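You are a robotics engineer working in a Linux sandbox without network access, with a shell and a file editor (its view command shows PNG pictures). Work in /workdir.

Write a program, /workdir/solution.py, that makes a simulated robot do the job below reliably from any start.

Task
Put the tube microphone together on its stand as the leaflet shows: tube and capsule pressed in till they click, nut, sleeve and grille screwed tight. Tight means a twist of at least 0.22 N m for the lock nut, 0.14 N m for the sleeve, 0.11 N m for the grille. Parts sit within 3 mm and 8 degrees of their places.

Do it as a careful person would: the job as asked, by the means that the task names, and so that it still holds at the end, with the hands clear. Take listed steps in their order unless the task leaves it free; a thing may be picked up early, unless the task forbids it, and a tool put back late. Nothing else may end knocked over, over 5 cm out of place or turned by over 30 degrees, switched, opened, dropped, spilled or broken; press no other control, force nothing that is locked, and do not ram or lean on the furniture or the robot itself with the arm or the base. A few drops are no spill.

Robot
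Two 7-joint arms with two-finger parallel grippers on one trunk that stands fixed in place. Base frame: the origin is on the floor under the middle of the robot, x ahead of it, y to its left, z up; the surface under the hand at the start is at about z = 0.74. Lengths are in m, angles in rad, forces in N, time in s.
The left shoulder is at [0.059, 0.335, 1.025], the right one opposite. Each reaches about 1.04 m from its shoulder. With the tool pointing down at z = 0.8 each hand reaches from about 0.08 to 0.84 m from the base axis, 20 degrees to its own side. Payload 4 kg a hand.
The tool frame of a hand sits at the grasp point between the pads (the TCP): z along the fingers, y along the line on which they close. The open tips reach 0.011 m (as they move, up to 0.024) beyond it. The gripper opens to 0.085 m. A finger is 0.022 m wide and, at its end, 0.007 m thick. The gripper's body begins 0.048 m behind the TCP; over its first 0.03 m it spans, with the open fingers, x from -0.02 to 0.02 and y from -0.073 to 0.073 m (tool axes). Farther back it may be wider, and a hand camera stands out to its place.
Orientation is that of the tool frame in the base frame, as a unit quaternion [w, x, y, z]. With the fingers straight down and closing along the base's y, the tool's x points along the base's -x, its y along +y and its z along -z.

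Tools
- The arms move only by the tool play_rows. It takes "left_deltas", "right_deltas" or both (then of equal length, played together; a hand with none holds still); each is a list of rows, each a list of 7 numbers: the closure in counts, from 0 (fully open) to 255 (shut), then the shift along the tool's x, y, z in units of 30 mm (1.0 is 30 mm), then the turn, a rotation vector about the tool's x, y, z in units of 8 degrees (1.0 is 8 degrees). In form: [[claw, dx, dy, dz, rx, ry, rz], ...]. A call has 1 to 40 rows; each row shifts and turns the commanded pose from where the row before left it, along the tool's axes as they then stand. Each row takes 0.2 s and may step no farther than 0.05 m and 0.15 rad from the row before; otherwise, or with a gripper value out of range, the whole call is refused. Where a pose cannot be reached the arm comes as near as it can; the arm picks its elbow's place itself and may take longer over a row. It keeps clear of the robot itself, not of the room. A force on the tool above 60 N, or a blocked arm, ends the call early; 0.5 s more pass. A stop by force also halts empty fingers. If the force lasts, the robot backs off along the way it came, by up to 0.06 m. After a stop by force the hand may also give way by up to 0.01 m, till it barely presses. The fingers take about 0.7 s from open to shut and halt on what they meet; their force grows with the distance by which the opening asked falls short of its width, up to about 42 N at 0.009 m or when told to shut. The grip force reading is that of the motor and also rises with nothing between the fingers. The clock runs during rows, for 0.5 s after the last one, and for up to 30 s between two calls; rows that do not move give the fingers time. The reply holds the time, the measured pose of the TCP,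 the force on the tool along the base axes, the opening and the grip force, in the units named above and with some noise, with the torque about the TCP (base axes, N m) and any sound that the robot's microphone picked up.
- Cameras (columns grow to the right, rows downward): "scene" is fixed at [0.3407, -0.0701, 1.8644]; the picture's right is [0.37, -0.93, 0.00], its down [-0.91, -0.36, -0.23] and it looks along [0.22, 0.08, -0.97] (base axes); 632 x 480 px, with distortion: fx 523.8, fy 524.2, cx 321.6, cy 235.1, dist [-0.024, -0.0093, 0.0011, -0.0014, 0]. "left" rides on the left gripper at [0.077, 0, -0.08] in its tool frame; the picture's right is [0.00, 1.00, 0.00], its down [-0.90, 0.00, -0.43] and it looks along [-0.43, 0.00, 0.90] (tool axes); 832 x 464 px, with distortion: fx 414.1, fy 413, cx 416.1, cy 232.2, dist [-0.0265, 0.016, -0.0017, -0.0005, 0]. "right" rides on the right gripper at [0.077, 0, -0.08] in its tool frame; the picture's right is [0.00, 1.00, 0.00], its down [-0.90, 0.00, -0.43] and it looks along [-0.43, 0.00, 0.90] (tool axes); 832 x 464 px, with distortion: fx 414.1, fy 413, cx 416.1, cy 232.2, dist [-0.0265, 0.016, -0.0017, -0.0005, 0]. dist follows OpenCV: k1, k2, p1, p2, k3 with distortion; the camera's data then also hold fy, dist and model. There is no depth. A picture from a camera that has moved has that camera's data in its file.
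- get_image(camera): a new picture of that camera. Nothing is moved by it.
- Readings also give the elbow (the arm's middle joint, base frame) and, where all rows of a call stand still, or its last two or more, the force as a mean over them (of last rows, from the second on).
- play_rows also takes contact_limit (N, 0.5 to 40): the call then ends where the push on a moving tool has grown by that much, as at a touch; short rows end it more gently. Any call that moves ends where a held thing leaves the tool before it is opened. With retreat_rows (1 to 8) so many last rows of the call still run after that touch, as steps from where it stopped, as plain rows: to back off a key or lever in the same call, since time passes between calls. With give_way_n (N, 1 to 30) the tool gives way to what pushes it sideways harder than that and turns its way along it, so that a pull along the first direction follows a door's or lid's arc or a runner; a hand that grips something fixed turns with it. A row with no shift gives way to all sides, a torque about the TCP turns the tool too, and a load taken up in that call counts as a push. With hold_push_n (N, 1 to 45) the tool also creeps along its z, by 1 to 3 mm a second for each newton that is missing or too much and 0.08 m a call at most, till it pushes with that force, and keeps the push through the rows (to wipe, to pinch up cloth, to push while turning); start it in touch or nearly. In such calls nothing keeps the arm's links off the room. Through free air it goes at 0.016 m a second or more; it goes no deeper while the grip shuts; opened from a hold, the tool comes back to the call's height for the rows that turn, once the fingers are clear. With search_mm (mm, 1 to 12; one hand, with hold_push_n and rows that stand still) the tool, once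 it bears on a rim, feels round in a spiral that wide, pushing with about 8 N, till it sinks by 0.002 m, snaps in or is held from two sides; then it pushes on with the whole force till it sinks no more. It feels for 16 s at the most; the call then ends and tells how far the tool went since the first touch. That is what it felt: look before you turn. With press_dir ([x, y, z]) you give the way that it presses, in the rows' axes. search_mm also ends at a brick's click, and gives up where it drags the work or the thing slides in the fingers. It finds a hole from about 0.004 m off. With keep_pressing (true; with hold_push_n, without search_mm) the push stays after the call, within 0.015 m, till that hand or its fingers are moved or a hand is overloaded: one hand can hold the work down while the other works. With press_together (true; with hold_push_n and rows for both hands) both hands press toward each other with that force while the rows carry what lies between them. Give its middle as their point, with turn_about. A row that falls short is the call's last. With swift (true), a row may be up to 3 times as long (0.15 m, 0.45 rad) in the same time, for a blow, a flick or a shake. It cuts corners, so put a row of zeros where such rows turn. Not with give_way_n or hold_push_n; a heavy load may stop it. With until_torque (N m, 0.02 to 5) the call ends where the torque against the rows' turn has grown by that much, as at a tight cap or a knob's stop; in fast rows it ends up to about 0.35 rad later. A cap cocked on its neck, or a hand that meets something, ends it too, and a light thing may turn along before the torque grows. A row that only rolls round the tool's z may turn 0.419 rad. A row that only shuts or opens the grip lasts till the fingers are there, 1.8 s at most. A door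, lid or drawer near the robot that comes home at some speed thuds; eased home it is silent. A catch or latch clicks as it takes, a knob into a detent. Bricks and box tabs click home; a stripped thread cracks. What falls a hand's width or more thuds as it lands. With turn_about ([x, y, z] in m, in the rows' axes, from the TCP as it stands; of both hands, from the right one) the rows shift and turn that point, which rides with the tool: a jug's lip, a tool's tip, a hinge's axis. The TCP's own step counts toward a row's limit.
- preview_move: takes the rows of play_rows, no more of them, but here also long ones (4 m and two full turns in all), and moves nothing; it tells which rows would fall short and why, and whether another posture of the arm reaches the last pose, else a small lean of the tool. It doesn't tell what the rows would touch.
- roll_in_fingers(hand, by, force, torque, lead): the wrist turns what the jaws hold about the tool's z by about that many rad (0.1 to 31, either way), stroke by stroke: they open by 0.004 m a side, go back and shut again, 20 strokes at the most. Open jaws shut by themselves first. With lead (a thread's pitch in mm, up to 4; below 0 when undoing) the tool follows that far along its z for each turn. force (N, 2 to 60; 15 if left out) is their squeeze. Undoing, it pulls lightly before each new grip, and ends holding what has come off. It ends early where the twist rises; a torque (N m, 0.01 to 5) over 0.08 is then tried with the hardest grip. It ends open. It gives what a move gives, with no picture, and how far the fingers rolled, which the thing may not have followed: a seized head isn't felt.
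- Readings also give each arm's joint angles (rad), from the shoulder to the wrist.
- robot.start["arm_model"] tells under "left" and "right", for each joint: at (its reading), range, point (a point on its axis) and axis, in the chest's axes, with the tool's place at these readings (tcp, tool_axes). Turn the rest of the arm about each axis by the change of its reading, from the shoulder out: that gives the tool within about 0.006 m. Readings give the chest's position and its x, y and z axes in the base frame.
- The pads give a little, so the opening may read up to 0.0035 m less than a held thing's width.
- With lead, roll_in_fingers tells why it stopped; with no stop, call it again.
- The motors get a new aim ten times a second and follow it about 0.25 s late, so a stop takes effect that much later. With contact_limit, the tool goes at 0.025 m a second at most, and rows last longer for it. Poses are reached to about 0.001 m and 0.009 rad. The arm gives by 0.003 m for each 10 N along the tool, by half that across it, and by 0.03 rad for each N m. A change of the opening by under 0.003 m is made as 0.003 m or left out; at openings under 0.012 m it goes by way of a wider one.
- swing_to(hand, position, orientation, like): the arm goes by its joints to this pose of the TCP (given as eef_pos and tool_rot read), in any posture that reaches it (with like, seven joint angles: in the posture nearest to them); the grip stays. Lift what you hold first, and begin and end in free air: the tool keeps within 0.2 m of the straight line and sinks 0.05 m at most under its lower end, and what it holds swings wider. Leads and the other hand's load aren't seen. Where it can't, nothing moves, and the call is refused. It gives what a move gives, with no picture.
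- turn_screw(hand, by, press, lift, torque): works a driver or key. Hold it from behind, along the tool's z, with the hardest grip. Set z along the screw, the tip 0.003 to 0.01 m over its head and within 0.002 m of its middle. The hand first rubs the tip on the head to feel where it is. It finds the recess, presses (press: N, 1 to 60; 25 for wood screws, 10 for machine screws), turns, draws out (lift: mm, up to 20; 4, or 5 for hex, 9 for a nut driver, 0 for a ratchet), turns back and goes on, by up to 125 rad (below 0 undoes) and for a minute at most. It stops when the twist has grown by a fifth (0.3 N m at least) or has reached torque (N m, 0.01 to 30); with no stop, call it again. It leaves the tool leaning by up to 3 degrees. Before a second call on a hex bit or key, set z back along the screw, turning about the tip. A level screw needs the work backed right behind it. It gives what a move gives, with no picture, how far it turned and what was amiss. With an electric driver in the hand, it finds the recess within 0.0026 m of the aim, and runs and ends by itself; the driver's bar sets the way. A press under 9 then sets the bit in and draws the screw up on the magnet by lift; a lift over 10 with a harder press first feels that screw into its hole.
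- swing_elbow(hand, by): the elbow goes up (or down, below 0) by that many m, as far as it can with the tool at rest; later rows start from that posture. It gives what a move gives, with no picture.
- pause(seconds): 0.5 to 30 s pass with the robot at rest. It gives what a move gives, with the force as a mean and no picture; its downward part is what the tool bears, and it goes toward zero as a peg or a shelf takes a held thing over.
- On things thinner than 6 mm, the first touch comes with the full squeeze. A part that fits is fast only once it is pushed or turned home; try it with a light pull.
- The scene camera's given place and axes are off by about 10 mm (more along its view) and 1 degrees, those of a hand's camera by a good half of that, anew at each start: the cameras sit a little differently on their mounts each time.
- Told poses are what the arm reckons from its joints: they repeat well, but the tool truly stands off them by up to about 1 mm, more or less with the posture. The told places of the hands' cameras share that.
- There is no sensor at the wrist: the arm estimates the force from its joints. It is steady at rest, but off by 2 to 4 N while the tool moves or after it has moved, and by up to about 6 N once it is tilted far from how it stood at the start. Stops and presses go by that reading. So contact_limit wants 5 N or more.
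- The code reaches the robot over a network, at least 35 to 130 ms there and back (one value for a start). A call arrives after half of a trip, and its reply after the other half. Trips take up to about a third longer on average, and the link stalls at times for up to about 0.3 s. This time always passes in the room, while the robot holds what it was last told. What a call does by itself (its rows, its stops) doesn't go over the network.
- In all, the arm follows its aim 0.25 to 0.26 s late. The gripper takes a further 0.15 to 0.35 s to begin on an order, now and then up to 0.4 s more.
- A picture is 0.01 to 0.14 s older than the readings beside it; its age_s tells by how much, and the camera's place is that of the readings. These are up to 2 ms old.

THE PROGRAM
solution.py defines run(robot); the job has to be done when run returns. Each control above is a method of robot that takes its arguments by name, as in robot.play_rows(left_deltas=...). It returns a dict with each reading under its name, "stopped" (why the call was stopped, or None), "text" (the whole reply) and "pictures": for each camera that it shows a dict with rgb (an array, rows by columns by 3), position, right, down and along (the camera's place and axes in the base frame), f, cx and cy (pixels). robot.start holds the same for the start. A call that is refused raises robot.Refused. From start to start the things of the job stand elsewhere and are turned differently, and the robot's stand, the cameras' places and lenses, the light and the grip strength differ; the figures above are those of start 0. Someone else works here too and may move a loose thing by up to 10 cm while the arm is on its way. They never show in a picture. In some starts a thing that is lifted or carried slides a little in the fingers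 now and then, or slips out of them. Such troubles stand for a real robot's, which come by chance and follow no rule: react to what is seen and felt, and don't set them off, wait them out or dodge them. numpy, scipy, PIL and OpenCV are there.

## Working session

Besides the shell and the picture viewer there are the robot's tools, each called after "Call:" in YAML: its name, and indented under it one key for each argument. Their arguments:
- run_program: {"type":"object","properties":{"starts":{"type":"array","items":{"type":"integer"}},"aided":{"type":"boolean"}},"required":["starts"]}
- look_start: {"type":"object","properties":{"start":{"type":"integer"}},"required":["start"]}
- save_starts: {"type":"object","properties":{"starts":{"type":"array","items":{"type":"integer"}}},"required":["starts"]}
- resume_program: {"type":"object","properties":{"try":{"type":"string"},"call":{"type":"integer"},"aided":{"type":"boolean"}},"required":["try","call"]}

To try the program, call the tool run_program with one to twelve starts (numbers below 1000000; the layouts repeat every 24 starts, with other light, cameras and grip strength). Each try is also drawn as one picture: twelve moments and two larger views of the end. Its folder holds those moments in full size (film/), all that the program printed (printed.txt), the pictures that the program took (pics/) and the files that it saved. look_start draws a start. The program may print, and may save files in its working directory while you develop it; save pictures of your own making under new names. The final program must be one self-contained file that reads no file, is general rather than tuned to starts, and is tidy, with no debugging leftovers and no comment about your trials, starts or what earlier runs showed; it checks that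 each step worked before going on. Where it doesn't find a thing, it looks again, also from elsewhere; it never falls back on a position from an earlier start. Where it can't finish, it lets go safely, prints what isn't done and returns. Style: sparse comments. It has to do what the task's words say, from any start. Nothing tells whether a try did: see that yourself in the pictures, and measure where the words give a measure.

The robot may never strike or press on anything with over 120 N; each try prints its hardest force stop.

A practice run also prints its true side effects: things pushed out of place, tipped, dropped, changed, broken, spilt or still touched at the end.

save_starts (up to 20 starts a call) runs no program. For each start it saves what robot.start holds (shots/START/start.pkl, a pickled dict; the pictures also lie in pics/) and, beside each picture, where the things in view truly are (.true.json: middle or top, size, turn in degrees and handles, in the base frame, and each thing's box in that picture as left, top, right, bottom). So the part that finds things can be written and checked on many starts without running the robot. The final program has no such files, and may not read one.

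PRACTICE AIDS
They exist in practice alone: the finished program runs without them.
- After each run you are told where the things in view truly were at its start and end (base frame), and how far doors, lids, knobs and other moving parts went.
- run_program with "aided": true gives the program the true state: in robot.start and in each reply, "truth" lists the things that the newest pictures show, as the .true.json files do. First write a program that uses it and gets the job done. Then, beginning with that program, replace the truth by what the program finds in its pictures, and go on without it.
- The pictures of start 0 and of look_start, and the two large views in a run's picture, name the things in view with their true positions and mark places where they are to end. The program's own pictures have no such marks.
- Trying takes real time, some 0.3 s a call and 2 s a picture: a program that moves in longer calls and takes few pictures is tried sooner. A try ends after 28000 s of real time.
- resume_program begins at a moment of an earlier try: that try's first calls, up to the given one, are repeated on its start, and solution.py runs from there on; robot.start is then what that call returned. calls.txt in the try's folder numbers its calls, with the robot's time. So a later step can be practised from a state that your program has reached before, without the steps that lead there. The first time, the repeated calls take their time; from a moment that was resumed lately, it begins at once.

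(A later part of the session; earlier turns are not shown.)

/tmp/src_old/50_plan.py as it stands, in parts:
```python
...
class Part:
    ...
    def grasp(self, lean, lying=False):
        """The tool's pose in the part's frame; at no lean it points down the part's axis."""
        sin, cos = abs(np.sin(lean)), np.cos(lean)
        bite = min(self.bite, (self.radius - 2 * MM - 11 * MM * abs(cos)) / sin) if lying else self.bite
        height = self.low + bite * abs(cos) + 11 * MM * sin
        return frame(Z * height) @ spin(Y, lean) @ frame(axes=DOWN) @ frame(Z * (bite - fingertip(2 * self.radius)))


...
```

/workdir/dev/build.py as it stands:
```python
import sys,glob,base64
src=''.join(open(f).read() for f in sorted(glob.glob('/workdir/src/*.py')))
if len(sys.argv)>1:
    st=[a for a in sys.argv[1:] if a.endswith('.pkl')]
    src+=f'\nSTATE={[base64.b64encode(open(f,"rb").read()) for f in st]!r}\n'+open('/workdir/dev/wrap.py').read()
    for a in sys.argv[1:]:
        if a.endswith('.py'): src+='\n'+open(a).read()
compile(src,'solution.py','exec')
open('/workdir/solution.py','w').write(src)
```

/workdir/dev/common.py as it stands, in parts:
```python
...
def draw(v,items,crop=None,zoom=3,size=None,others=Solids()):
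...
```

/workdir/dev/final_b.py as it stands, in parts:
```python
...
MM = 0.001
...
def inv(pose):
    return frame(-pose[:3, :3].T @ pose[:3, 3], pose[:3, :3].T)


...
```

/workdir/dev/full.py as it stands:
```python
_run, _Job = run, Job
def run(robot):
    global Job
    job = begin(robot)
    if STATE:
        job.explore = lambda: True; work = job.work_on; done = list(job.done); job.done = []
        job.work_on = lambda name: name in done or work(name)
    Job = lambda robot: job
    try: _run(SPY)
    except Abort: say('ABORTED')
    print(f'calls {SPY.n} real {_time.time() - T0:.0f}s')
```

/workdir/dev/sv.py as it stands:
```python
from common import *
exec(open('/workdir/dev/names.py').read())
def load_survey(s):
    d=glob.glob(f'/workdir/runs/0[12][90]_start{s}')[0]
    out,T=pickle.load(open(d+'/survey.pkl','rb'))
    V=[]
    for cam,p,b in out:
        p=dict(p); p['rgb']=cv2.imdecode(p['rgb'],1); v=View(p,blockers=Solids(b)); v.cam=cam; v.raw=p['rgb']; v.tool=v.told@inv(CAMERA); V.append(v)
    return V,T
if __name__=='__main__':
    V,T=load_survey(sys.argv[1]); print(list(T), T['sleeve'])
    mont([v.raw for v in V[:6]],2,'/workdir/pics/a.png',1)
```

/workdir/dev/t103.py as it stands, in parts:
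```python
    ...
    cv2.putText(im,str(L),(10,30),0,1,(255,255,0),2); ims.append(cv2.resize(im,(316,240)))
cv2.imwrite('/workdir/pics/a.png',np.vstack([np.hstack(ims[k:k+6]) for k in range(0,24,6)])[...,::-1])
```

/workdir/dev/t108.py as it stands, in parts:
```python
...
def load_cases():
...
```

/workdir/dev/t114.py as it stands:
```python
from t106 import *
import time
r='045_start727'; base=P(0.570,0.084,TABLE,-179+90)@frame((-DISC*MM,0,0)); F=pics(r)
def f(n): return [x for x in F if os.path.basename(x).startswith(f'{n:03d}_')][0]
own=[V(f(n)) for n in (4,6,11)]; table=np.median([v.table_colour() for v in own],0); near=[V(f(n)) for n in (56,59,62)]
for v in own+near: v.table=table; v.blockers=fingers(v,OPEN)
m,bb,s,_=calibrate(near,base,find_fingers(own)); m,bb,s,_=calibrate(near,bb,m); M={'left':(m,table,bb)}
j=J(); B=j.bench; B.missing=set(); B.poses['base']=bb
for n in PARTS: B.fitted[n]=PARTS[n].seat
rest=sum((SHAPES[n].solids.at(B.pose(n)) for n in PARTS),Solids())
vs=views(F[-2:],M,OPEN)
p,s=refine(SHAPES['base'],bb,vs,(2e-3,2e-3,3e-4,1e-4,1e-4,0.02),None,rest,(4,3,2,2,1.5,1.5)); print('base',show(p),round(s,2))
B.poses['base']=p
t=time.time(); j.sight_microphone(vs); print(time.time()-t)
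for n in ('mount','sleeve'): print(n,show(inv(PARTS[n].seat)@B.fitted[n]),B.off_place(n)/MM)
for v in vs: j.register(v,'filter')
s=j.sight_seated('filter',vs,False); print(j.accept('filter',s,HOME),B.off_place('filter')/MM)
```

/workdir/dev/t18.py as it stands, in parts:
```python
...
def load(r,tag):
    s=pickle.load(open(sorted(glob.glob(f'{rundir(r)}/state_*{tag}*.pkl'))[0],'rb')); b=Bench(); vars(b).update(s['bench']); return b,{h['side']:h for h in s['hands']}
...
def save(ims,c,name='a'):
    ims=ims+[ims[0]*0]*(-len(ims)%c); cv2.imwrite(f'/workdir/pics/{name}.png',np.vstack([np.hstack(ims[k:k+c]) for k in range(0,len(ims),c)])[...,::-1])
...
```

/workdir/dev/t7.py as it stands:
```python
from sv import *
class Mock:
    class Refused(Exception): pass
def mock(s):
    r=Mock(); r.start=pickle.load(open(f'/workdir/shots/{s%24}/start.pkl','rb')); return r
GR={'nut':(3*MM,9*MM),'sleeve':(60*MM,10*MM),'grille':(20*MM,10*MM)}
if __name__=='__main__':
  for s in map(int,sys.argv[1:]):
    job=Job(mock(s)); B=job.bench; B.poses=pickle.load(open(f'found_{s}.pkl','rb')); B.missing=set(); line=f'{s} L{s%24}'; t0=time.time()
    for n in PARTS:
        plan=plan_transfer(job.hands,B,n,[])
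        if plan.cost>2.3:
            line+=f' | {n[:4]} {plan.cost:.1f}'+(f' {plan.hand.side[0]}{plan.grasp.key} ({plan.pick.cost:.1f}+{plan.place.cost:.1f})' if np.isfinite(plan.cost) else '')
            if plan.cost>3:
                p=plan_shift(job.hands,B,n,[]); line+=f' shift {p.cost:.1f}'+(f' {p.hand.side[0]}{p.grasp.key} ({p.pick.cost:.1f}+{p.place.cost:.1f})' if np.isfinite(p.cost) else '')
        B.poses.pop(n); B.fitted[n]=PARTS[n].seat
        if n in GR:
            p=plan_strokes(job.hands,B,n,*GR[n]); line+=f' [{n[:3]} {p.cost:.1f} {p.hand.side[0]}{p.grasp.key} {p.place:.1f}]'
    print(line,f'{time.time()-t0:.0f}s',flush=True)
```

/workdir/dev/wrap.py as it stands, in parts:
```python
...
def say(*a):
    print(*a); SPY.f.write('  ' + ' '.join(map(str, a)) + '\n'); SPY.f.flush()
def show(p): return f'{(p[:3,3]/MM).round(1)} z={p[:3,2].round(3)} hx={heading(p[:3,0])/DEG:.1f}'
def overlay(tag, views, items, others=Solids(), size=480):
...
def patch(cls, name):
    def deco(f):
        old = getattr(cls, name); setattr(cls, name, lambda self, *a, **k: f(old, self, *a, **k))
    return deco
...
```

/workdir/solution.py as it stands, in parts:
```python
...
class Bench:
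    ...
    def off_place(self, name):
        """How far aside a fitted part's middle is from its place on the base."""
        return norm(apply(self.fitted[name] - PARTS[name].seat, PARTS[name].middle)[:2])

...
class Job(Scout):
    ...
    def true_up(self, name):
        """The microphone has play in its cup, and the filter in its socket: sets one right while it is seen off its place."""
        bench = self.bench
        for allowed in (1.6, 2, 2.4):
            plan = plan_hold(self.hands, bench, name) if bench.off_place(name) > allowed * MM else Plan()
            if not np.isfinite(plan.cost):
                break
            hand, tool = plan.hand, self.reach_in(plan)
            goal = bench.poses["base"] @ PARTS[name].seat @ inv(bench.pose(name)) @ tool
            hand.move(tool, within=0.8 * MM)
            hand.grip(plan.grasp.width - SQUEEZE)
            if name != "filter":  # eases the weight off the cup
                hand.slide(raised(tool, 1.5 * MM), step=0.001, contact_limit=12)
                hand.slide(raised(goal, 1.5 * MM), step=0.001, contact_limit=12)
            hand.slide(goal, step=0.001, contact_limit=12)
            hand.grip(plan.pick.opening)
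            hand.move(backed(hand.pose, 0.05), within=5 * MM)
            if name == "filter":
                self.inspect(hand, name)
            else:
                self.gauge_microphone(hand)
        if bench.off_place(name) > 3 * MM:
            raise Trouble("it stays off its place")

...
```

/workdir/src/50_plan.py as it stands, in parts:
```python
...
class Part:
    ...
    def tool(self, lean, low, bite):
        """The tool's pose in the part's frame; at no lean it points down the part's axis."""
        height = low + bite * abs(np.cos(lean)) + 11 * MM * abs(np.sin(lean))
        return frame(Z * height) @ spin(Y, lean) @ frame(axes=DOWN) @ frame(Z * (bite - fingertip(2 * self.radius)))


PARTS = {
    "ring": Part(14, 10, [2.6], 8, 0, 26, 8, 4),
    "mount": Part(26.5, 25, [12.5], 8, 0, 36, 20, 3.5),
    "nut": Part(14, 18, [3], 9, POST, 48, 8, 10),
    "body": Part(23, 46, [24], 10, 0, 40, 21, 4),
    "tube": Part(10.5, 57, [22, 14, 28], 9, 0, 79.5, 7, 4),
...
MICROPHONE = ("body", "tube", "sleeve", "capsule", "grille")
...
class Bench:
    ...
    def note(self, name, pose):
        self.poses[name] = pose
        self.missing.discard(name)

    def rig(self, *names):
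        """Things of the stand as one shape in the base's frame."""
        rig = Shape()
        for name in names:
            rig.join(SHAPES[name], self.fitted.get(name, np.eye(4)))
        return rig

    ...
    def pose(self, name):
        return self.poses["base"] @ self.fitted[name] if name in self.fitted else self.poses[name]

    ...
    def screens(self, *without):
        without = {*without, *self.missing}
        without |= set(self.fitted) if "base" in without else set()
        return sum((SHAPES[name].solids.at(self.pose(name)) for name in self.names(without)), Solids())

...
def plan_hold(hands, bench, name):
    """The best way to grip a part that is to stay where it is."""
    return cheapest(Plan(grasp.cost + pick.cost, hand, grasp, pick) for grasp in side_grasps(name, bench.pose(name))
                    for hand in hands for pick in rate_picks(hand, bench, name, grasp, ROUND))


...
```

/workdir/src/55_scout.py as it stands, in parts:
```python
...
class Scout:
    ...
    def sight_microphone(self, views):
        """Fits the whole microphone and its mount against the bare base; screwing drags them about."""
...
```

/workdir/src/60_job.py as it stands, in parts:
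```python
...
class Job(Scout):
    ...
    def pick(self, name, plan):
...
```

```bash
cd /workdir/dev; sed -i "s/print(j.accept('filter',s,HOME),B.off_place('filter')\/MM)/print(Job.accept(j,'filter',s,HOME),B.off_place('filter')\/MM,show(inv(B.seat('filter'))@s.pose))/" t114.py; python3 t114.py; ls ../runs/045_start727; cat chk.py; cat > t115.py <<'E'
from t108 import *
for r,j,V in load_cases():
    t=time.time(); B=j.bench
    before=(B.fitted['sleeve'][:2,3]/MM).round(1)
    j.sight_microphone(V)
    print(f'{r:14}',len(V),'before',before,'mic',(B.fitted['sleeve'][:2,3]/MM).round(1),'mount',show(inv(PARTS['mount'].seat)@B.fitted['mount']),f'{time.time()-t:.1f}',flush=True)
E
python3 t115.py
```

```text
base [570.84  98.1  739.76] z=[ 0. -0.  1.] hx=-89.1 0.51
0.6252095699310303
mount [0.39 0.78 0.  ] z=[ 0. -0.  1.] hx=-0.6 0.8736105990869888
sleeve [1.03 1.42 0.  ] z=[0. 0. 1.] hx=0.0 1.7566534200682686
True 2.1908284604396893 [0.1  0.07 0.6 ] z=[0.001 0.02  1.   ] hx=-0.6
calls.txt
film
film.png
pics
printed.txt
solution.py
import re,sys,numpy as np
for l in sys.stdin:
    if not l.strip(): continue
    tag,l=l.split(':',1)
    T={m[0].strip():(np.array(eval(m[1])),float(m[2])) for m in re.findall(r'([a-z ]+) middle (\[[^]]*\]), turned (\S+)',l)}
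    b,t=T['stand base']; u=np.array([np.sin(np.radians(t)),-np.cos(np.radians(t)),0]); v=np.cross([0,0,1],u); out=tag
    for n,a,z in (('shock mount',-3,.787),('lock nut',-52,.797),('microphone body',13,.803),('sleeve',13,.861),('grille',13,.925),('pop filter',74,.865)):
        if n in T: d=(T[n][0]-b)*1000; out+=f' | {n.split()[-1]} {d@u-a:.1f} {d@v:.1f} {(T[n][0][2]-z)*1000:.0f}'
        else: out+=f' | {n} unseen'
    print(out)
035_start262   2 before [1.2 0.1] mic [0.9 2.2] mount [0.4  0.81 0.  ] z=[-0. -0.  1.] hx=-0.5 0.6
037_start336   2 before [0.2 0.5] mic [-3.4  0.9] mount [0.35 0.99 0.  ] z=[0. 0. 1.] hx=-0.5 0.7
037_start355   2 before [-0.8  0.8] mic [1.2 1.1] mount [0.14 1.63 0.  ] z=[ 0. -0.  1.] hx=-1.3 0.5
038_start347   2 before [1.  0.8] mic [0.1 0.3] mount [-0.1  -0.31  0.  ] z=[-0.  0.  1.] hx=0.2 0.6
038_start357   2 before [-0.2  0.3] mic [ 0.5 -0.7] mount [-0.01 -0.35  0.  ] z=[0. 0. 1.] hx=0.5 0.6
038_start402   2 before [-0.8  0.9] mic [-0.8  0.5] mount [-0.32  1.01  0.  ] z=[-0.  0.  1.] hx=-1.2 0.6
038_start405   2 before [-0.2  0. ] mic [ 0.7 -0.1] mount [-0.07 -0.26  0.  ] z=[ 0. -0.  1.] hx=-0.2 0.6
038_start410   2 before [ 0.6 -0.2] mic [-0.6  0.3] mount [ 0.06 -0.28  0.  ] z=[-0. -0.  1.] hx=0.1 0.6
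038_start413   2 before [-1.   0.5] mic [-0.9 -1.1] mount [-0.22  0.06  0.  ] z=[-0.  0.  1.] hx=-0.5 0.5
039_start412   2 before [0.4 1. ] mic [-2.9  1.7] mount [0.34 1.08 0.  ] z=[0. 0. 1.] hx=-0.6 0.6
039_start415   2 before [0.3 0.8] mic [0.5 2.5] mount [0.08 1.35 0.01] z=[ 0. -0.  1.] hx=-0.4 0.6
039_start416   2 before [-0.6  0.9] mic [-0.7  1.9] mount [-0.02  1.12  0.  ] z=[ 0. -0.  1.] hx=-0.4 0.6
039_start417   2 before [ 0.3 -0.3] mic [0.9 0.1] mount [ 0.09 -0.08  0.  ] z=[-0.  0.  1.] hx=0.0 0.6
039_start418   2 before [0.7 0.8] mic [0.7 0.4] mount [-0.11 -0.1   0.  ] z=[0. 0. 1.] hx=0.1 0.6
040_start414   2 before [ 0.3 -0.2] mic [ 0.1 -0.3] mount [-0.42 -0.93  0.  ] z=[0. 0. 1.] hx=0.4 0.6
040_start420   2 before [0.7 0.2] mic [-1.  -0.7] mount [-0.04 -0.34  0.  ] z=[-0. -0.  1.] hx=-0.0 0.6
040_start421   2 before [ 0.4 -0.1] mic [0.5 0.3] mount [-0.34 -0.08  0.  ] z=[0. 0. 1.] hx=-0.3 0.6
040_start422   2 before [-0.4 -1.2] mic [-1.7 -1.3] mount [-0.23 -0.5   0.  ] z=[0. 0. 1.] hx=0.3 0.6
040_start423   2 before [0.3 0.8] mic [0.7 0.9] mount [-0.08  0.83  0.  ] z=[0. 0. 1.] hx=-0.3 0.6
040_start424   2 before [-0.5  1.2] mic [-0.7  1.3] mount [-0.5   0.73  0.  ] z=[ 0. -0.  1.] hx=-0.8 0.6
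041_start423   2 before [0.4 0.7] mic [0.5 0.3] mount [-0.18  0.19  0.  ] z=[-0.  0.  1.] hx=-0.4 0.6
041_start428   2 before [0.5 0.6] mic [1.2 1.3] mount [0.16 0.36 0.  ] z=[ 0. -0.  1.] hx=-0.0 0.6
041_start429   2 before [0.4 1.2] mic [1.1 0.1] mount [ 0.4  -0.26  0.  ] z=[-0. -0.  1.] hx=0.3 0.6
041_start430   2 before [0.7 0.7] mic [-0.2 -0.2] mount [-0.53  0.01  0.  ] z=[-0.  0.  1.] hx=0.2 0.6
041_start431   2 before [ 0.5 -0. ] mic [ 0.1 -1.6] mount [-0.52 -0.59  0.  ] z=[ 0. -0.  1.] hx=0.3 0.6
041_start446   2 before [0.9 0.6] mic [-4.  -0.3] mount [-0.23 -0.34  0.  ] z=[0. 0. 1.] hx=-0.2 0.6
042_start504   2 before [0. 0.] mic [1.9 0.8] mount [ 0.82  0.91 -0.  ] z=[ 0. -0.  1.] hx=-1.1 0.5
042_start509   2 before [0. 0.] mic [-0.9  0.4] mount [ 0.12  0.26 -0.  ] z=[-0.  0.  1.] hx=-0.5 0.5
042_start514   2 before [0. 0.] mic [0.3 1.2] mount [-0.33  0.52  0.  ] z=[-0. -0.  1.] hx=-0.1 0.5
042_start519   2 before [0. 0.] mic [-1.  -0.3] mount [-0.17  0.35  0.  ] z=[ 0. -0.  1.] hx=-0.2 0.6
042_start523   2 before [0. 0.] mic [0.1 0.2] mount [0.26 0.31 0.  ] z=[0. 0. 1.] hx=-0.2 0.5
042_start512   2 before [0. 0.] mic [-0.6 -0.9] mount [0.27 0.16 0.  ] z=[-0.  0.  1.] hx=-0.2 0.6
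042_start512   2 before [0. 0.] mic [-0.  -0.3] mount [ 0.3  -0.15  0.  ] z=[0. 0. 1.] hx=0.2 0.5
```

```bash
cd /workdir/dev; cat > t116.py <<'E'
from t7 import *
R=pickle.load(open('sv_truth.pkl','rb')); LF=pickle.load(open('leaflets.pkl','rb'))
for s in range(100,124):
    mounts,poses=R[s]; job=Job(mock(s)); B=job.bench; t0=time.time()
    for n,p in poses.items(): B.note(n,p)
    B.note('leaflet',LF[s])
    for n in PARTS:
        if n=='filter': continue
        del B.poses[n]; B.fitted[n]=PARTS[n].seat
    t0=time.time(); p=plan_hold(job.hands,B,'sleeve'); t1=time.time()-t0
    seat=B.seat('sleeve')
    if not np.isfinite(p.cost): print(s,'NONE',t1); continue
    line=f'{s} hold {p.cost:.1f} {p.hand.side} {p.grasp.key} dir {(seat[:3,:3].T@p.pick.tool[:3,2]).round(2)} y {(seat[:3,:3].T@p.pick.tool[:3,1]).round(2)} h {(p.pick.tool[2,3]-seat[2,3])/MM:.0f} open {p.pick.opening/MM:.0f} {t1:.1f}s'
    print(line,flush=True)
E
python3 t116.py; cd ..; awk 'length>130{print FILENAME": "FNR": "length}' src/*
```

```text
100 hold 3.7 left (50, 0) dir [ 0.74 -0.2  -0.64] y [-0.26 -0.97  0.  ] h 61 open 70 2.4s
101 hold 3.7 left (50, 0) dir [ 0.    0.77 -0.64] y [ 1. -0.  0.] h 61 open 70 2.1s
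102 hold 3.7 left (50, 0) dir [-0.2  -0.74 -0.64] y [-0.97  0.26  0.  ] h 61 open 70 2.1s
103 hold 3.7 left (50, 0) dir [ 0.77 -0.   -0.64] y [-0. -1.  0.] h 61 open 70 2.2s
104 hold 3.7 left (50, 0) dir [ 0.    0.77 -0.64] y [ 1. -0.  0.] h 61 open 70 2.3s
105 hold 3.7 left (50, 0) dir [-0.2  -0.74 -0.64] y [-0.97  0.26  0.  ] h 61 open 70 2.3s
106 hold 3.7 left (50, 0) dir [-0.   -0.77 -0.64] y [-1.  0.  0.] h 61 open 70 2.1s
107 hold 3.7 left (50, 0) dir [-0.   -0.77 -0.64] y [-1.  0.  0.] h 61 open 70 2.2s
108 hold 3.7 left (50, 0) dir [ 0.2  -0.74 -0.64] y [-0.97 -0.26  0.  ] h 61 open 70 2.2s
109 hold 3.7 left (50, 0) dir [-0.   -0.77 -0.64] y [-1.  0.  0.] h 61 open 70 2.2s
110 hold 3.7 left (50, 0) dir [-0.74  0.2  -0.64] y [0.26 0.97 0.  ] h 61 open 70 2.4s
111 hold 3.8 left (50, 0) dir [ 0.2  -0.74 -0.64] y [-0.97 -0.26  0.  ] h 61 open 70 2.3s
112 hold 3.7 left (50, 0) dir [ 0.38 -0.66 -0.64] y [-0.87 -0.5   0.  ] h 61 open 70 2.3s
113 hold 3.7 right (50, 0) dir [-0.38 -0.66 -0.64] y [-0.87  0.5   0.  ] h 61 open 70 2.3s
114 hold 3.7 left (50, 0) dir [ 0.2   0.74 -0.64] y [ 0.97 -0.26  0.  ] h 61 open 70 2.3s
115 hold 3.7 left (50, 0) dir [ 0.77 -0.   -0.64] y [-0. -1.  0.] h 61 open 70 2.2s
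116 hold 3.7 left (50, 0) dir [-0.2  -0.74 -0.64] y [-0.97  0.26  0.  ] h 61 open 70 2.4s
117 hold 3.7 left (50, 0) dir [-0.2  -0.74 -0.64] y [-0.97  0.26  0.  ] h 61 open 70 2.3s
118 hold 3.7 left (50, 0) dir [-0.   -0.77 -0.64] y [-1.  0.  0.] h 61 open 70 1.9s
119 hold 3.7 left (50, 0) dir [-0.   -0.77 -0.64] y [-1.  0.  0.] h 61 open 70 2.1s
120 hold 3.7 left (50, 0) dir [ 0.74  0.2  -0.64] y [ 0.26 -0.97  0.  ] h 61 open 70 2.1s
121 hold 3.7 left (50, 0) dir [-0.2   0.74 -0.64] y [0.97 0.26 0.  ] h 61 open 70 2.1s
122 hold 3.7 right (50, 0) dir [ 0.74  0.2  -0.64] y [ 0.26 -0.97  0.  ] h 61 open 70 2.4s
123 hold 3.7 right (50, 0) dir [ 0.2   0.74 -0.64] y [ 0.97 -0.26  0.  ] h 61 open 70 2.2s
```

```bash
cd /workdir; tail -5 runs/041_start446/printed.txt; ls runs/041_start446 | grep -v '^ov_' ; cd dev; cat > t117.py <<'E'
from t108 import *
ims=[]
for r,j,V in load_cases():
    if r not in ('037_start336','039_start412','041_start446','039_start415'): continue
    B=j.bench
    j.sight_microphone(V)
    for v in V:
        sight=B.poses['base'][:3,:3].T@v.pose[:3,2]
        im=draw(v,[(B.rig(*MICROPHONE),B.poses['base']),(B.rig('base','nut','filter'),B.poses['base'])],size=500,others=B.screens())
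        cv2.putText(im,f'{r} {sight.round(2)}',(4,16),0,0.55,(255,255,0),1,cv2.LINE_AA); ims.append(im)
Image.fromarray(np.vstack([np.hstack(ims[:4]),np.hstack(ims[4:])])).save('/workdir/pics/a.png')
E
python3 t117.py
```

```text
The microphone is assembled.
calls 363 real 1156s
calls.txt
film
film.png
log.txt
pics
printed.txt
solution.py
state_034_ring.pkl
state_059_mount.pkl
state_080_nut.pkl
state_122_body.pkl
state_146_tube.pkl
state_178_sleeve.pkl
state_233_capsule.pkl
state_251_capsule.pkl
state_276_grille.pkl
state_328_filter.pkl
```

View /workdir/pics/a.png

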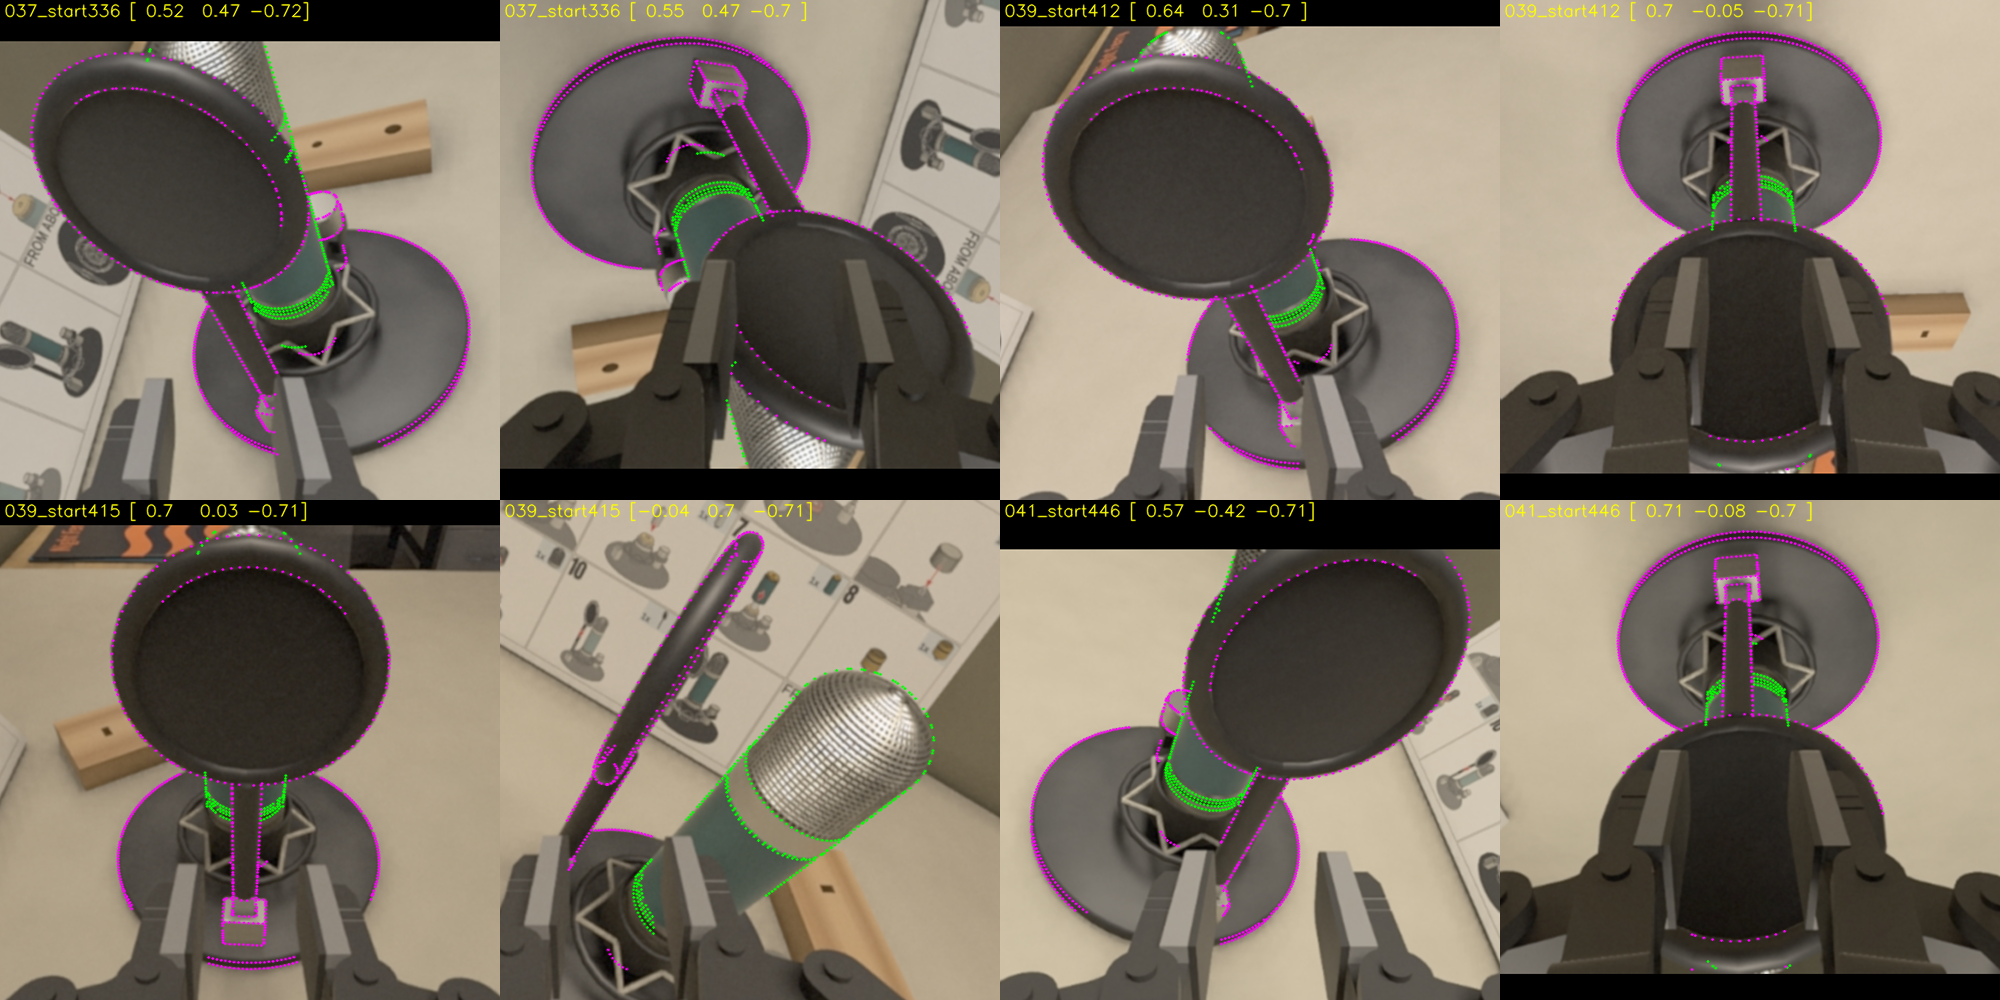

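```bash
cd /workdir; cat >> dev/wrap.py <<'E'
@patch(Job, 'sight_microphone')
def _(old, self, views):
    B = self.bench; old(self, views); R = B.poses['base'][:3, :3].T
    say('MIC', (B.fitted['sleeve'][:2, 3] / MM).round(1), 'mount', show(inv(PARTS['mount'].seat) @ B.fitted['mount']), [(R @ v.pose[:3, 2]).round(1).tolist() for v in views])
    for v in views: overlay('mic', [v], [(B.rig('base', *B.fitted), B.poses['base'])], B.screens())
@patch(Job, 'true_up')
def _(old, self, name):
    a = self.bench.off_place(name) / MM
    try: return old(self, name)
    finally: say('TRUE_UP', name, round(a, 1), '->', round(self.bench.off_place(name) / MM, 1))
E
python3 dev/build.py dev/full.py; sed -i 's/for allowed in (1.6, 2, 2.4):/for allowed in (0.0 if name == "sleeve" else 1.6, 1.6, 2.4):/' solution.py; grep -n "for allowed" solution.py
```

```text
2340:        for allowed in (0.0 if name == "sleeve" else 1.6, 1.6, 2.4):
```

Call:
run_program:
  starts: [744,751,757,766]

```text
start 744: the program ran to its end; ended at 1216 s after 446 calls; force stops 0; side effects: none; picture: runs/046_start744/film.png
truly, at the start (base frame, m): stand base middle [0.68, 0.024, 0.768], turned 169.0 degrees; rubber ring middle [0.588, 0.287, 0.745], turned -42.0 degrees; shock mount middle [0.707, 0.333, 0.751], turned -118.0 degrees; microphone body middle [0.872, 0.446, 0.763], turned 77.0 degrees; pop filter middle [0.763, -0.168, 0.851], turned -94.0 degrees; lock nut middle [0.572, 0.17, 0.749], turned 61.0 degrees; vacuum tube middle [0.52, -0.154, 0.75], turned 16.0 degrees; sleeve middle [0.694, -0.308, 0.763], turned 126.0 degrees; capsule middle [0.541, -0.2, 0.752], turned -109.0 degrees; grille middle [0.524, 0.059, 0.763], turned 101.0 degrees
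truly, at the end (base frame, m): stand base middle [0.68, 0.024, 0.768], turned 169.0 degrees; shock mount middle [0.68, 0.021, 0.787], turned 168.0 degrees; microphone body middle [0.683, 0.037, 0.803], turned 41.0 degrees; pop filter middle [0.694, 0.097, 0.865], turned 168.0 degrees; lock nut middle [0.67, -0.027, 0.797], turned -63.0 degrees; sleeve middle [0.683, 0.037, 0.861], turned 177.0 degrees; grille middle [0.683, 0.037, 0.925], turned -104.0 degrees
sleeve: it has left the fingers; trying again
MIC [-0.2  2.1] mount [0.6 1.5 0. ] z=[ 0. -0.  1.] hx=-0.7 [[0.2, 0.7, -0.7], [0.7, 0.1, -0.7]]
MIC [-0.4  0.8] mount [0.1 1.6 0. ] z=[ 0. -0.  1.] hx=-0.6 [[-0.1, 0.7, -0.7], [-0.7, 0.2, -0.7]]
TRUE_UP sleeve 2.1 -> 0.9
TRUE_UP filter 0.2 -> 0.2
The microphone is assembled.
calls 443 real 1469s

start 751: the program ran to its end; ended at 1239 s after 444 calls; force stops 0; side effects: none; picture: runs/046_start751/film.png
truly, at the start (base frame, m): stand base middle [0.629, 0.072, 0.768], turned -179.0 degrees; rubber ring middle [0.459, 0.184, 0.745], turned -85.0 degrees; shock mount middle [0.646, 0.459, 0.751], turned 128.0 degrees; microphone body middle [0.609, 0.246, 0.763], turned 131.0 degrees; pop filter middle [0.762, -0.103, 0.851], turned -59.0 degrees; lock nut middle [0.483, -0.003, 0.749], turned 144.0 degrees; vacuum tube middle [0.657, -0.111, 0.75], turned -63.0 degrees; sleeve middle [0.507, -0.105, 0.763], turned -117.0 degrees; capsule middle [0.556, -0.173, 0.752], turned -164.0 degrees; grille middle [0.774, 0.062, 0.763], turned 147.0 degrees
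truly, at the end (base frame, m): stand base middle [0.63, 0.071, 0.768], turned -179.0 degrees; shock mount middle [0.631, 0.069, 0.787], turned 180.0 degrees; microphone body middle [0.63, 0.085, 0.803], turned 150.0 degrees; pop filter middle [0.629, 0.145, 0.865], turned -180.0 degrees; lock nut middle [0.631, 0.019, 0.797], turned -144.0 degrees; sleeve middle [0.63, 0.085, 0.861], turned 139.0 degrees; grille middle [0.63, 0.085, 0.925], turned -152.0 degrees
MIC [-0.5  1.7] mount [-0.4  1.1  0. ] z=[ 0. -0.  1.] hx=-1.1 [[0.0, 0.7, -0.7], [-0.7, -0.0, -0.7]]
MIC [-0.2  0.7] mount [-0.2  1.1  0. ] z=[ 0. -0.  1.] hx=-1.0 [[0.0, 0.7, -0.7], [0.7, -0.0, -0.7]]
TRUE_UP sleeve 1.7 -> 0.7
TRUE_UP filter 0.4 -> 0.4
The microphone is assembled.
calls 443 real 1502s

start 757: the program ran to its end; ended at 1339 s after 466 calls; force stops 0; side effects: none; picture: runs/046_start757/film.png
truly, at the start (base frame, m): stand base middle [0.685, 0.095, 0.768], turned -90.0 degrees; rubber ring middle [0.665, 0.276, 0.745], turned 35.0 degrees; shock mount middle [0.671, 0.437, 0.751], turned -171.0 degrees; microphone body middle [0.505, 0.341, 0.763], turned 93.0 degrees; pop filter middle [0.775, -0.25, 0.851], turned -114.0 degrees; lock nut middle [0.753, 0.229, 0.749], turned 79.0 degrees; vacuum tube middle [0.551, -0.022, 0.75], turned 113.0 degrees; sleeve middle [0.676, -0.092, 0.763], turned -128.0 degrees; capsule middle [0.54, -0.176, 0.752], turned -32.0 degrees; grille middle [0.557, 0.23, 0.763], turned 150.0 degrees
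truly, at the end (base frame, m): stand base middle [0.686, 0.095, 0.768], turned -90.0 degrees; shock mount middle [0.689, 0.095, 0.787], turned -90.0 degrees; microphone body middle [0.674, 0.095, 0.803], turned 8.0 degrees; pop filter middle [0.612, 0.096, 0.865], turned -90.0 degrees; lock nut middle [0.738, 0.095, 0.797], turned 45.0 degrees; sleeve middle [0.674, 0.095, 0.861], turned 123.0 degrees; grille middle [0.674, 0.095, 0.925], turned -180.0 degrees
MIC [ 1.1 -0.2] mount [ 0.2 -0.6  0. ] z=[0. 0. 1.] hx=0.2 [[-0.0, -0.7, -0.7], [0.7, -0.0, -0.7]]
MIC [1.1 0. ] mount [ 0.3 -0.6  0. ] z=[0. 0. 1.] hx=0.1 [[0.0, -0.7, -0.7], [0.7, -0.0, -0.7]]
TRUE_UP sleeve 1.1 -> 1.1
TRUE_UP filter 2.0 -> 0.4
The microphone is assembled.
calls 466 real 1623s

start 766: the program ran to its end; ended at 1181 s after 457 calls; force stops 0; side effects: none; picture: runs/046_start766/film.png
truly, at the start (base frame, m): stand base middle [0.7, 0.07, 0.768], turned -82.0 degrees; rubber ring middle [0.588, 0.216, 0.745], turned 178.0 degrees; shock mount middle [0.539, 0.39, 0.751], turned -120.0 degrees; microphone body middle [0.703, 0.356, 0.763], turned 47.0 degrees; pop filter middle [0.73, -0.177, 0.851], turned -84.0 degrees; lock nut middle [0.68, 0.435, 0.749], turned 179.0 degrees; vacuum tube middle [0.582, -0.129, 0.751], turned 79.0 degrees; sleeve middle [0.488, -0.016, 0.763], turned -14.0 degrees; capsule middle [0.672, -0.266, 0.752], turned -106.0 degrees; grille middle [0.513, 0.173, 0.763], turned -136.0 degrees; parts holder middle [0.661, -0.185, 0.752], turned -84.0 degrees
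truly, at the end (base frame, m): stand base middle [0.701, 0.07, 0.768], turned -82.0 degrees; shock mount middle [0.703, 0.071, 0.787], turned -82.0 degrees; microphone body middle [0.688, 0.069, 0.803], turned -9.0 degrees; pop filter middle [0.626, 0.061, 0.865], turned -82.0 degrees; lock nut middle [0.752, 0.077, 0.797], turned 91.0 degrees; sleeve middle [0.688, 0.069, 0.861], turned -152.0 degrees; grille middle [0.688, 0.069, 0.925], turned 112.0 degrees
MIC [0.6 0.6] mount [-0.3  0.3  0. ] z=[0. 0. 1.] hx=0.1 [[-0.1, -0.7, -0.7], [0.7, -0.1, -0.7]]
MIC [ 0.2 -0. ] mount [-0.2  0.2  0. ] z=[0. 0. 1.] hx=0.1 [[-0.1, -0.7, -0.7], [0.7, -0.1, -0.7]]
TRUE_UP sleeve 0.9 -> 0.2
TRUE_UP filter 1.4 -> 1.4
The microphone is assembled.
calls 457 real 1465s
```

```bash
cd /workdir; python3 dev/chk.py <<'E'
744: stand base middle [0.68, 0.024, 0.768], turned 169.0 degrees; shock mount middle [0.68, 0.021, 0.787], turned 168.0 degrees; microphone body middle [0.683, 0.037, 0.803], turned 41.0 degrees; pop filter middle [0.694, 0.097, 0.865], turned 168.0 degrees; lock nut middle [0.67, -0.027, 0.797], turned -63.0 degrees; sleeve middle [0.683, 0.037, 0.861], turned 177.0 degrees; grille middle [0.683, 0.037, 0.925], turned -104.0 degrees
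751: stand base middle [0.63, 0.071, 0.768], turned -179.0 degrees; shock mount middle [0.631, 0.069, 0.787], turned 180.0 degrees; microphone body middle [0.63, 0.085, 0.803], turned 150.0 degrees; pop filter middle [0.629, 0.145, 0.865], turned -180.0 degrees; lock nut middle [0.631, 0.019, 0.797], turned -144.0 degrees; sleeve middle [0.63, 0.085, 0.861], turned 139.0 degrees; grille middle [0.63, 0.085, 0.925], turned -152.0 degrees
757: stand base middle [0.686, 0.095, 0.768], turned -90.0 degrees; shock mount middle [0.689, 0.095, 0.787], turned -90.0 degrees; microphone body middle [0.674, 0.095, 0.803], turned 8.0 degrees; pop filter middle [0.612, 0.096, 0.865], turned -90.0 degrees; lock nut middle [0.738, 0.095, 0.797], turned 45.0 degrees; sleeve middle [0.674, 0.095, 0.861], turned 123.0 degrees; grille middle [0.674, 0.095, 0.925], turned -180.0 degrees
766: stand base middle [0.701, 0.07, 0.768], turned -82.0 degrees; shock mount middle [0.703, 0.071, 0.787], turned -82.0 degrees; microphone body middle [0.688, 0.069, 0.803], turned -9.0 degrees; pop filter middle [0.626, 0.061, 0.865], turned -82.0 degrees; lock nut middle [0.752, 0.077, 0.797], turned 91.0 degrees; sleeve middle [0.688, 0.069, 0.861], turned -152.0 degrees; grille middle [0.688, 0.069, 0.925], turned 112.0 degrees
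E
for s in 744 757; do n=$(grep -n "MIC" runs/046_start$s/log.txt | head -1 | cut -d: -f1); sed -n "$((n-2)),$((n+26))p" runs/046_start$s/log.txt | cut -c1-260; echo; done
```

```text
744 | mount 0.1 -0.6 0 | nut 0.0 0.1 0 | body 0.3 -0.5 0 | sleeve 0.3 -0.5 0 | grille 0.3 -0.5 0 | filter 0.3 0.2 0
751 | mount 1.0 -1.0 0 | nut -0.0 -0.1 0 | body 1.0 -0.2 0 | sleeve 1.0 -0.2 0 | grille 1.0 -0.2 0 | filter 0.0 -0.3 0
757 | mount 0.0 0.0 0 | nut 0.0 0.0 0 | body -1.0 -0.0 0 | sleeve -1.0 -0.0 0 | grille -1.0 -0.0 0 | filter 0.0 -1.0 0
766 | mount 0.9 -0.7 0 | nut 0.5 0.2 0 | body 0.0 -0.8 0 | sleeve 0.0 -0.8 0 | grille 0.0 -0.8 0 | filter 1.5 -1.5 0
#387 get_image left
  base moved [-0.6 -0.1  0.3] -0.0 sup [0.33 0.39]  
  MIC [-0.2  2.1] mount [0.6 1.5 0. ] z=[ 0. -0.  1.] hx=-0.7 [[0.2, 0.7, -0.7], [0.7, 0.1, -0.7]]
#388 play_rows 1 rows claw 45 sum [0. 0. 0. 0. 0. 0.] t=1100.1 pos=[0.6843, 0.0931, 0.9673] F=[-0.8, 0.2, 3.5] T=[0.29, -0.27, 0.36] w=0.0704 g=0.1
#389 swing_to left t=1102.1 pos=[0.6663, 0.0656, 1.0067] F=[1.6, 0.4, 1.8] T=[0.09, 0.15, 0.51] w=0.0704 g=0.2
#390 swing_to left t=1103.7 pos=[0.6535, 0.0442, 0.999] F=[2.8, 1.1, 1.9] T=[-0.13, 0.35, 0.33] w=0.0704 g=0.1
#391 swing_to left t=1105.3 pos=[0.6402, 0.0225, 0.9915] F=[1.8, -0.8, 1.4] T=[0.14, 0.19, 0.56] w=0.0704 g=0.0
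#392 swing_to left t=1107.0 pos=[0.6265, 0.0016, 0.9828] F=[1.8, 0.4, 4.5] T=[-0.35, 0.43, 0.47] w=0.0704 g=0.0
#393 swing_to left t=1108.1 pos=[0.6427, 0.008, 0.9122] F=[3.3, 0.0, 3.5] T=[-0.11, 0.58, 0.61] w=0.0704 g=0.0
#394 get_image left
  base moved [-0.2  0.2 -0.7] -0.0 sup [0.47 0.53]  
#395 play_rows 6 rows claw 45 sum [-0.02 -0.01  1.68  0.    0.    0.  ] contact_limit=8 t=1111.5 pos=[0.6739, 0.0294, 0.8789] F=[1.4, 0.0, 1.9] T=[-0.06, 0.13, 0.43] w=0.0704 g=0.0
#396 play_rows 1 rows claw 153 sum [0. 0. 0. 0. 0. 0.] t=1112.9 pos=[0.6738, 0.0293, 0.879] F=[1.0, 0.2, 2.2] T=[-0.14, 0.07, 0.44] w=0.0456 g=36.9
#397 play_rows 2 rows claw 153 sum [ 0.04 -0.   -0.03  0.    0.    0.  ] contact_limit=12 t=1113.9 pos=[0.6738, 0.0293, 0.879] F=[1.6, 0.0, -0.2] T=[-0.16, 0.07, 0.44] w=0.0456 g=36.5
#398 play_rows 3 rows claw 153 sum [-0.03 -0.04 -0.04  0.    0.    0.  ] contact_limit=12 t=1115.1 pos=[0.6724, 0.0297, 0.88] F=[2.2, 0.0, -1.7] T=[-0.21, 0.27, 0.52] w=0.0456 g=36.9
#399 play_rows 2 rows claw 153 sum [-0.04  0.    0.03  0.    0.    0.  ] contact_limit=12 t=1116.1 pos=[0.6727, 0.0296, 0.879] F=[1.9, 0.1, 2.3] T=[-0.04, 0.39, 0.59] w=0.0456 g=36.4
#400 play_rows 1 rows claw 45 sum [0. 0. 0. 0. 0. 0.] t=1117.5 pos=[0.6715, 0.0298, 0.879] F=[2.3, 0.6, 2.4] T=[-0.29, 0.4, 0.61] w=0.07 g=0.0
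#401 play_rows 3 rows claw 45 sum [ 0.   -0.01 -1.67  0.01 -0.02 -0.  ] contact_limit=10 t=1120.2 pos=[0.6395, 0.0083, 0.9122] F=[2.8, 0.3, 2.4] T=[-0.23, 0.63, 0.45] w=0.07 g=0.0
#402 swing_to left t=1123.7 pos=[0.5907, 0.0062, 0.93] F=[3.6, 0.2, 3.7] T=[-0.43, 0.53, 0.58] w=0.07 g=0.0
#403 play_rows 1 rows claw 0 sum [0. 0. 0. 0. 0. 0.] t=1124.9 pos=[0.5908, 0.006, 0.9296] F=[3.3, 0.4, 3.2] T=[-0.24, 0.5, 0.42] w=0.0848 g=0.1
#404 get_image left
#405 swing_to left t=1129.9 pos=[0.6116, -0.0293, 0.9298] F=[2.1, -0.7, 3.3] T=[-0.27, 0.63, 0.53] w=0.0848 g=0.1
#406 get_image left
  base moved [ 0.1  0.4 -0.2] -0.0 sup [0.4  0.46]  
  MIC [-0.4  0.8] mount [0.1 1.6 0. ] z=[ 0. -0.  1.] hx=-0.6 [[-0.1, 0.7, -0.7], [-0.7, 0.2, -0.7]]
  TRUE_UP sleeve 2.1 -> 0.9
#407 pause seconds=0.5 t=1132.5
  == filter real 1378s
  plan filter 0.7 left (75, 0) direct open 36 0s

#388 get_image left
  base moved [ 0.2  0.1 -0.4] 0.0 sup [0.3  0.35]  
  MIC [ 1.1 -0.2] mount [ 0.2 -0.6  0. ] z=[0. 0. 1.] hx=0.2 [[-0.0, -0.7, -0.7], [0.7, -0.0, -0.7]]
#389 play_rows 1 rows claw 45 sum [0. 0. 0. 0. 0. 0.] t=1173.5 pos=[0.6173, 0.094, 0.9656] F=[0.7, 0.1, 1.8] T=[0.19, 0.23, 0.04] w=0.0705 g=0.0
#390 swing_to left t=1175.3 pos=[0.6281, 0.1148, 1.0058] F=[0.5, -1.1, 0.8] T=[0.12, 0.04, -0.05] w=0.0705 g=0.0
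#391 swing_to left t=1177.8 pos=[0.6444, 0.1459, 0.9888] F=[-1.4, -1.1, 1.5] T=[0.41, -0.06, 0.11] w=0.0705 g=0.0
#392 swing_to left t=1179.8 pos=[0.6604, 0.1437, 0.909] F=[0.6, -2.6, 3.9] T=[0.79, 0.22, 0.1] w=0.0705 g=0.1
#393 get_image left
  base moved [-0.3  0.2  0.2] 0.0 sup [0.39 0.44]  
#394 play_rows 5 rows claw 45 sum [ 0.    0.01  1.66 -0.    0.   -0.  ] contact_limit=8 t=1183.3 pos=[0.67, 0.1072, 0.877] F=[1.1, 1.3, 2.4] T=[0.15, 0.19, -0.25] w=0.0705 g=0.1
#395 play_rows 1 rows claw 153 sum [0. 0. 0. 0. 0. 0.] t=1184.7 pos=[0.6696, 0.1072, 0.8767] F=[0.0, -0.7, 2.0] T=[0.3, 0.42, -0.1] w=0.0447 g=45.9
#396 play_rows 2 rows claw 153 sum [ 0.04  0.   -0.03  0.    0.    0.  ] contact_limit=12 t=1185.8 pos=[0.6697, 0.1072, 0.8767] F=[-0.7, -1.2, -1.7] T=[0.3, 0.42, -0.12] w=0.0447 g=44.5
#397 play_rows 2 rows claw 153 sum [-0.01  0.03 -0.01  0.    0.    0.  ] contact_limit=12 t=1186.9 pos=[0.6695, 0.1072, 0.8779] F=[0.0, -0.5, -0.6] T=[0.48, 0.41, -0.18] w=0.0447 g=45.6
#398 play_rows 2 rows claw 153 sum [-0.04 -0.    0.03  0.    0.    0.  ] contact_limit=12 t=1188.7 pos=[0.6693, 0.1071, 0.8767] F=[0.8, -1.1, 2.7] T=[0.54, 0.3, -0.01] w=0.0447 g=45.7
#399 play_rows 1 rows claw 45 sum [0. 0. 0. 0. 0. 0.] t=1190.7 pos=[0.6692, 0.1073, 0.8777] F=[0.0, -2.1, 1.9] T=[0.41, 0.07, -0.03] w=0.0699 g=0.0
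#400 play_rows 3 rows claw 45 sum [ 0.01 -0.01 -1.68 -0.01 -0.   -0.02] contact_limit=10 t=1193.3 pos=[0.6598, 0.1451, 0.9103] F=[1.4, -2.4, 0.7] T=[0.43, 0.09, -0.22] w=0.0699 g=0.1
#401 swing_to left t=1195.2 pos=[0.656, 0.1971, 0.9189] F=[0.0, -3.0, 0.3] T=[0.42, 0.11, 0.09] w=0.0699 g=0.0
#402 play_rows 1 rows claw 0 sum [0. 0. 0. 0. 0. 0.] t=1196.4 pos=[0.656, 0.1969, 0.9188] F=[0.1, -3.0, 0.2] T=[0.38, 0.1, 0.08] w=0.0853 g=0.0
#403 get_image left
#404 swing_to left t=1198.9 pos=[0.6456, 0.1684, 0.9823] F=[-0.2, -2.2, -0.3] T=[0.35, -0.02, 0.09] w=0.0853 g=0.1
#405 swing_to left t=1201.6 pos=[0.6281, 0.1227, 1.0028] F=[-1.4, -0.1, 1.5] T=[0.07, -0.03, -0.05] w=0.0853 g=0.0
#406 swing_to left t=1203.7 pos=[0.6174, 0.0941, 0.9651] F=[1.1, -1.3, 0.8] T=[0.19, 0.13, 0.01] w=0.0853 g=0.0
#407 get_image left
  base moved [ 0.2 -0.6  0.1] 0.0 sup [0.35 0.39]  
  MIC [1.1 0. ] mount [ 0.3 -0.6  0. ] z=[0. 0. 1.] hx=0.1 [[0.0, -0.7, -0.7], [0.7, -0.0, -0.7]]
  TRUE_UP sleeve 1.1 -> 1.1
#408 pause seconds=0.5 t=1206.4
  == filter real 1481s
  plan filter 0.8 right (75, 0) direct open 36 1s
```

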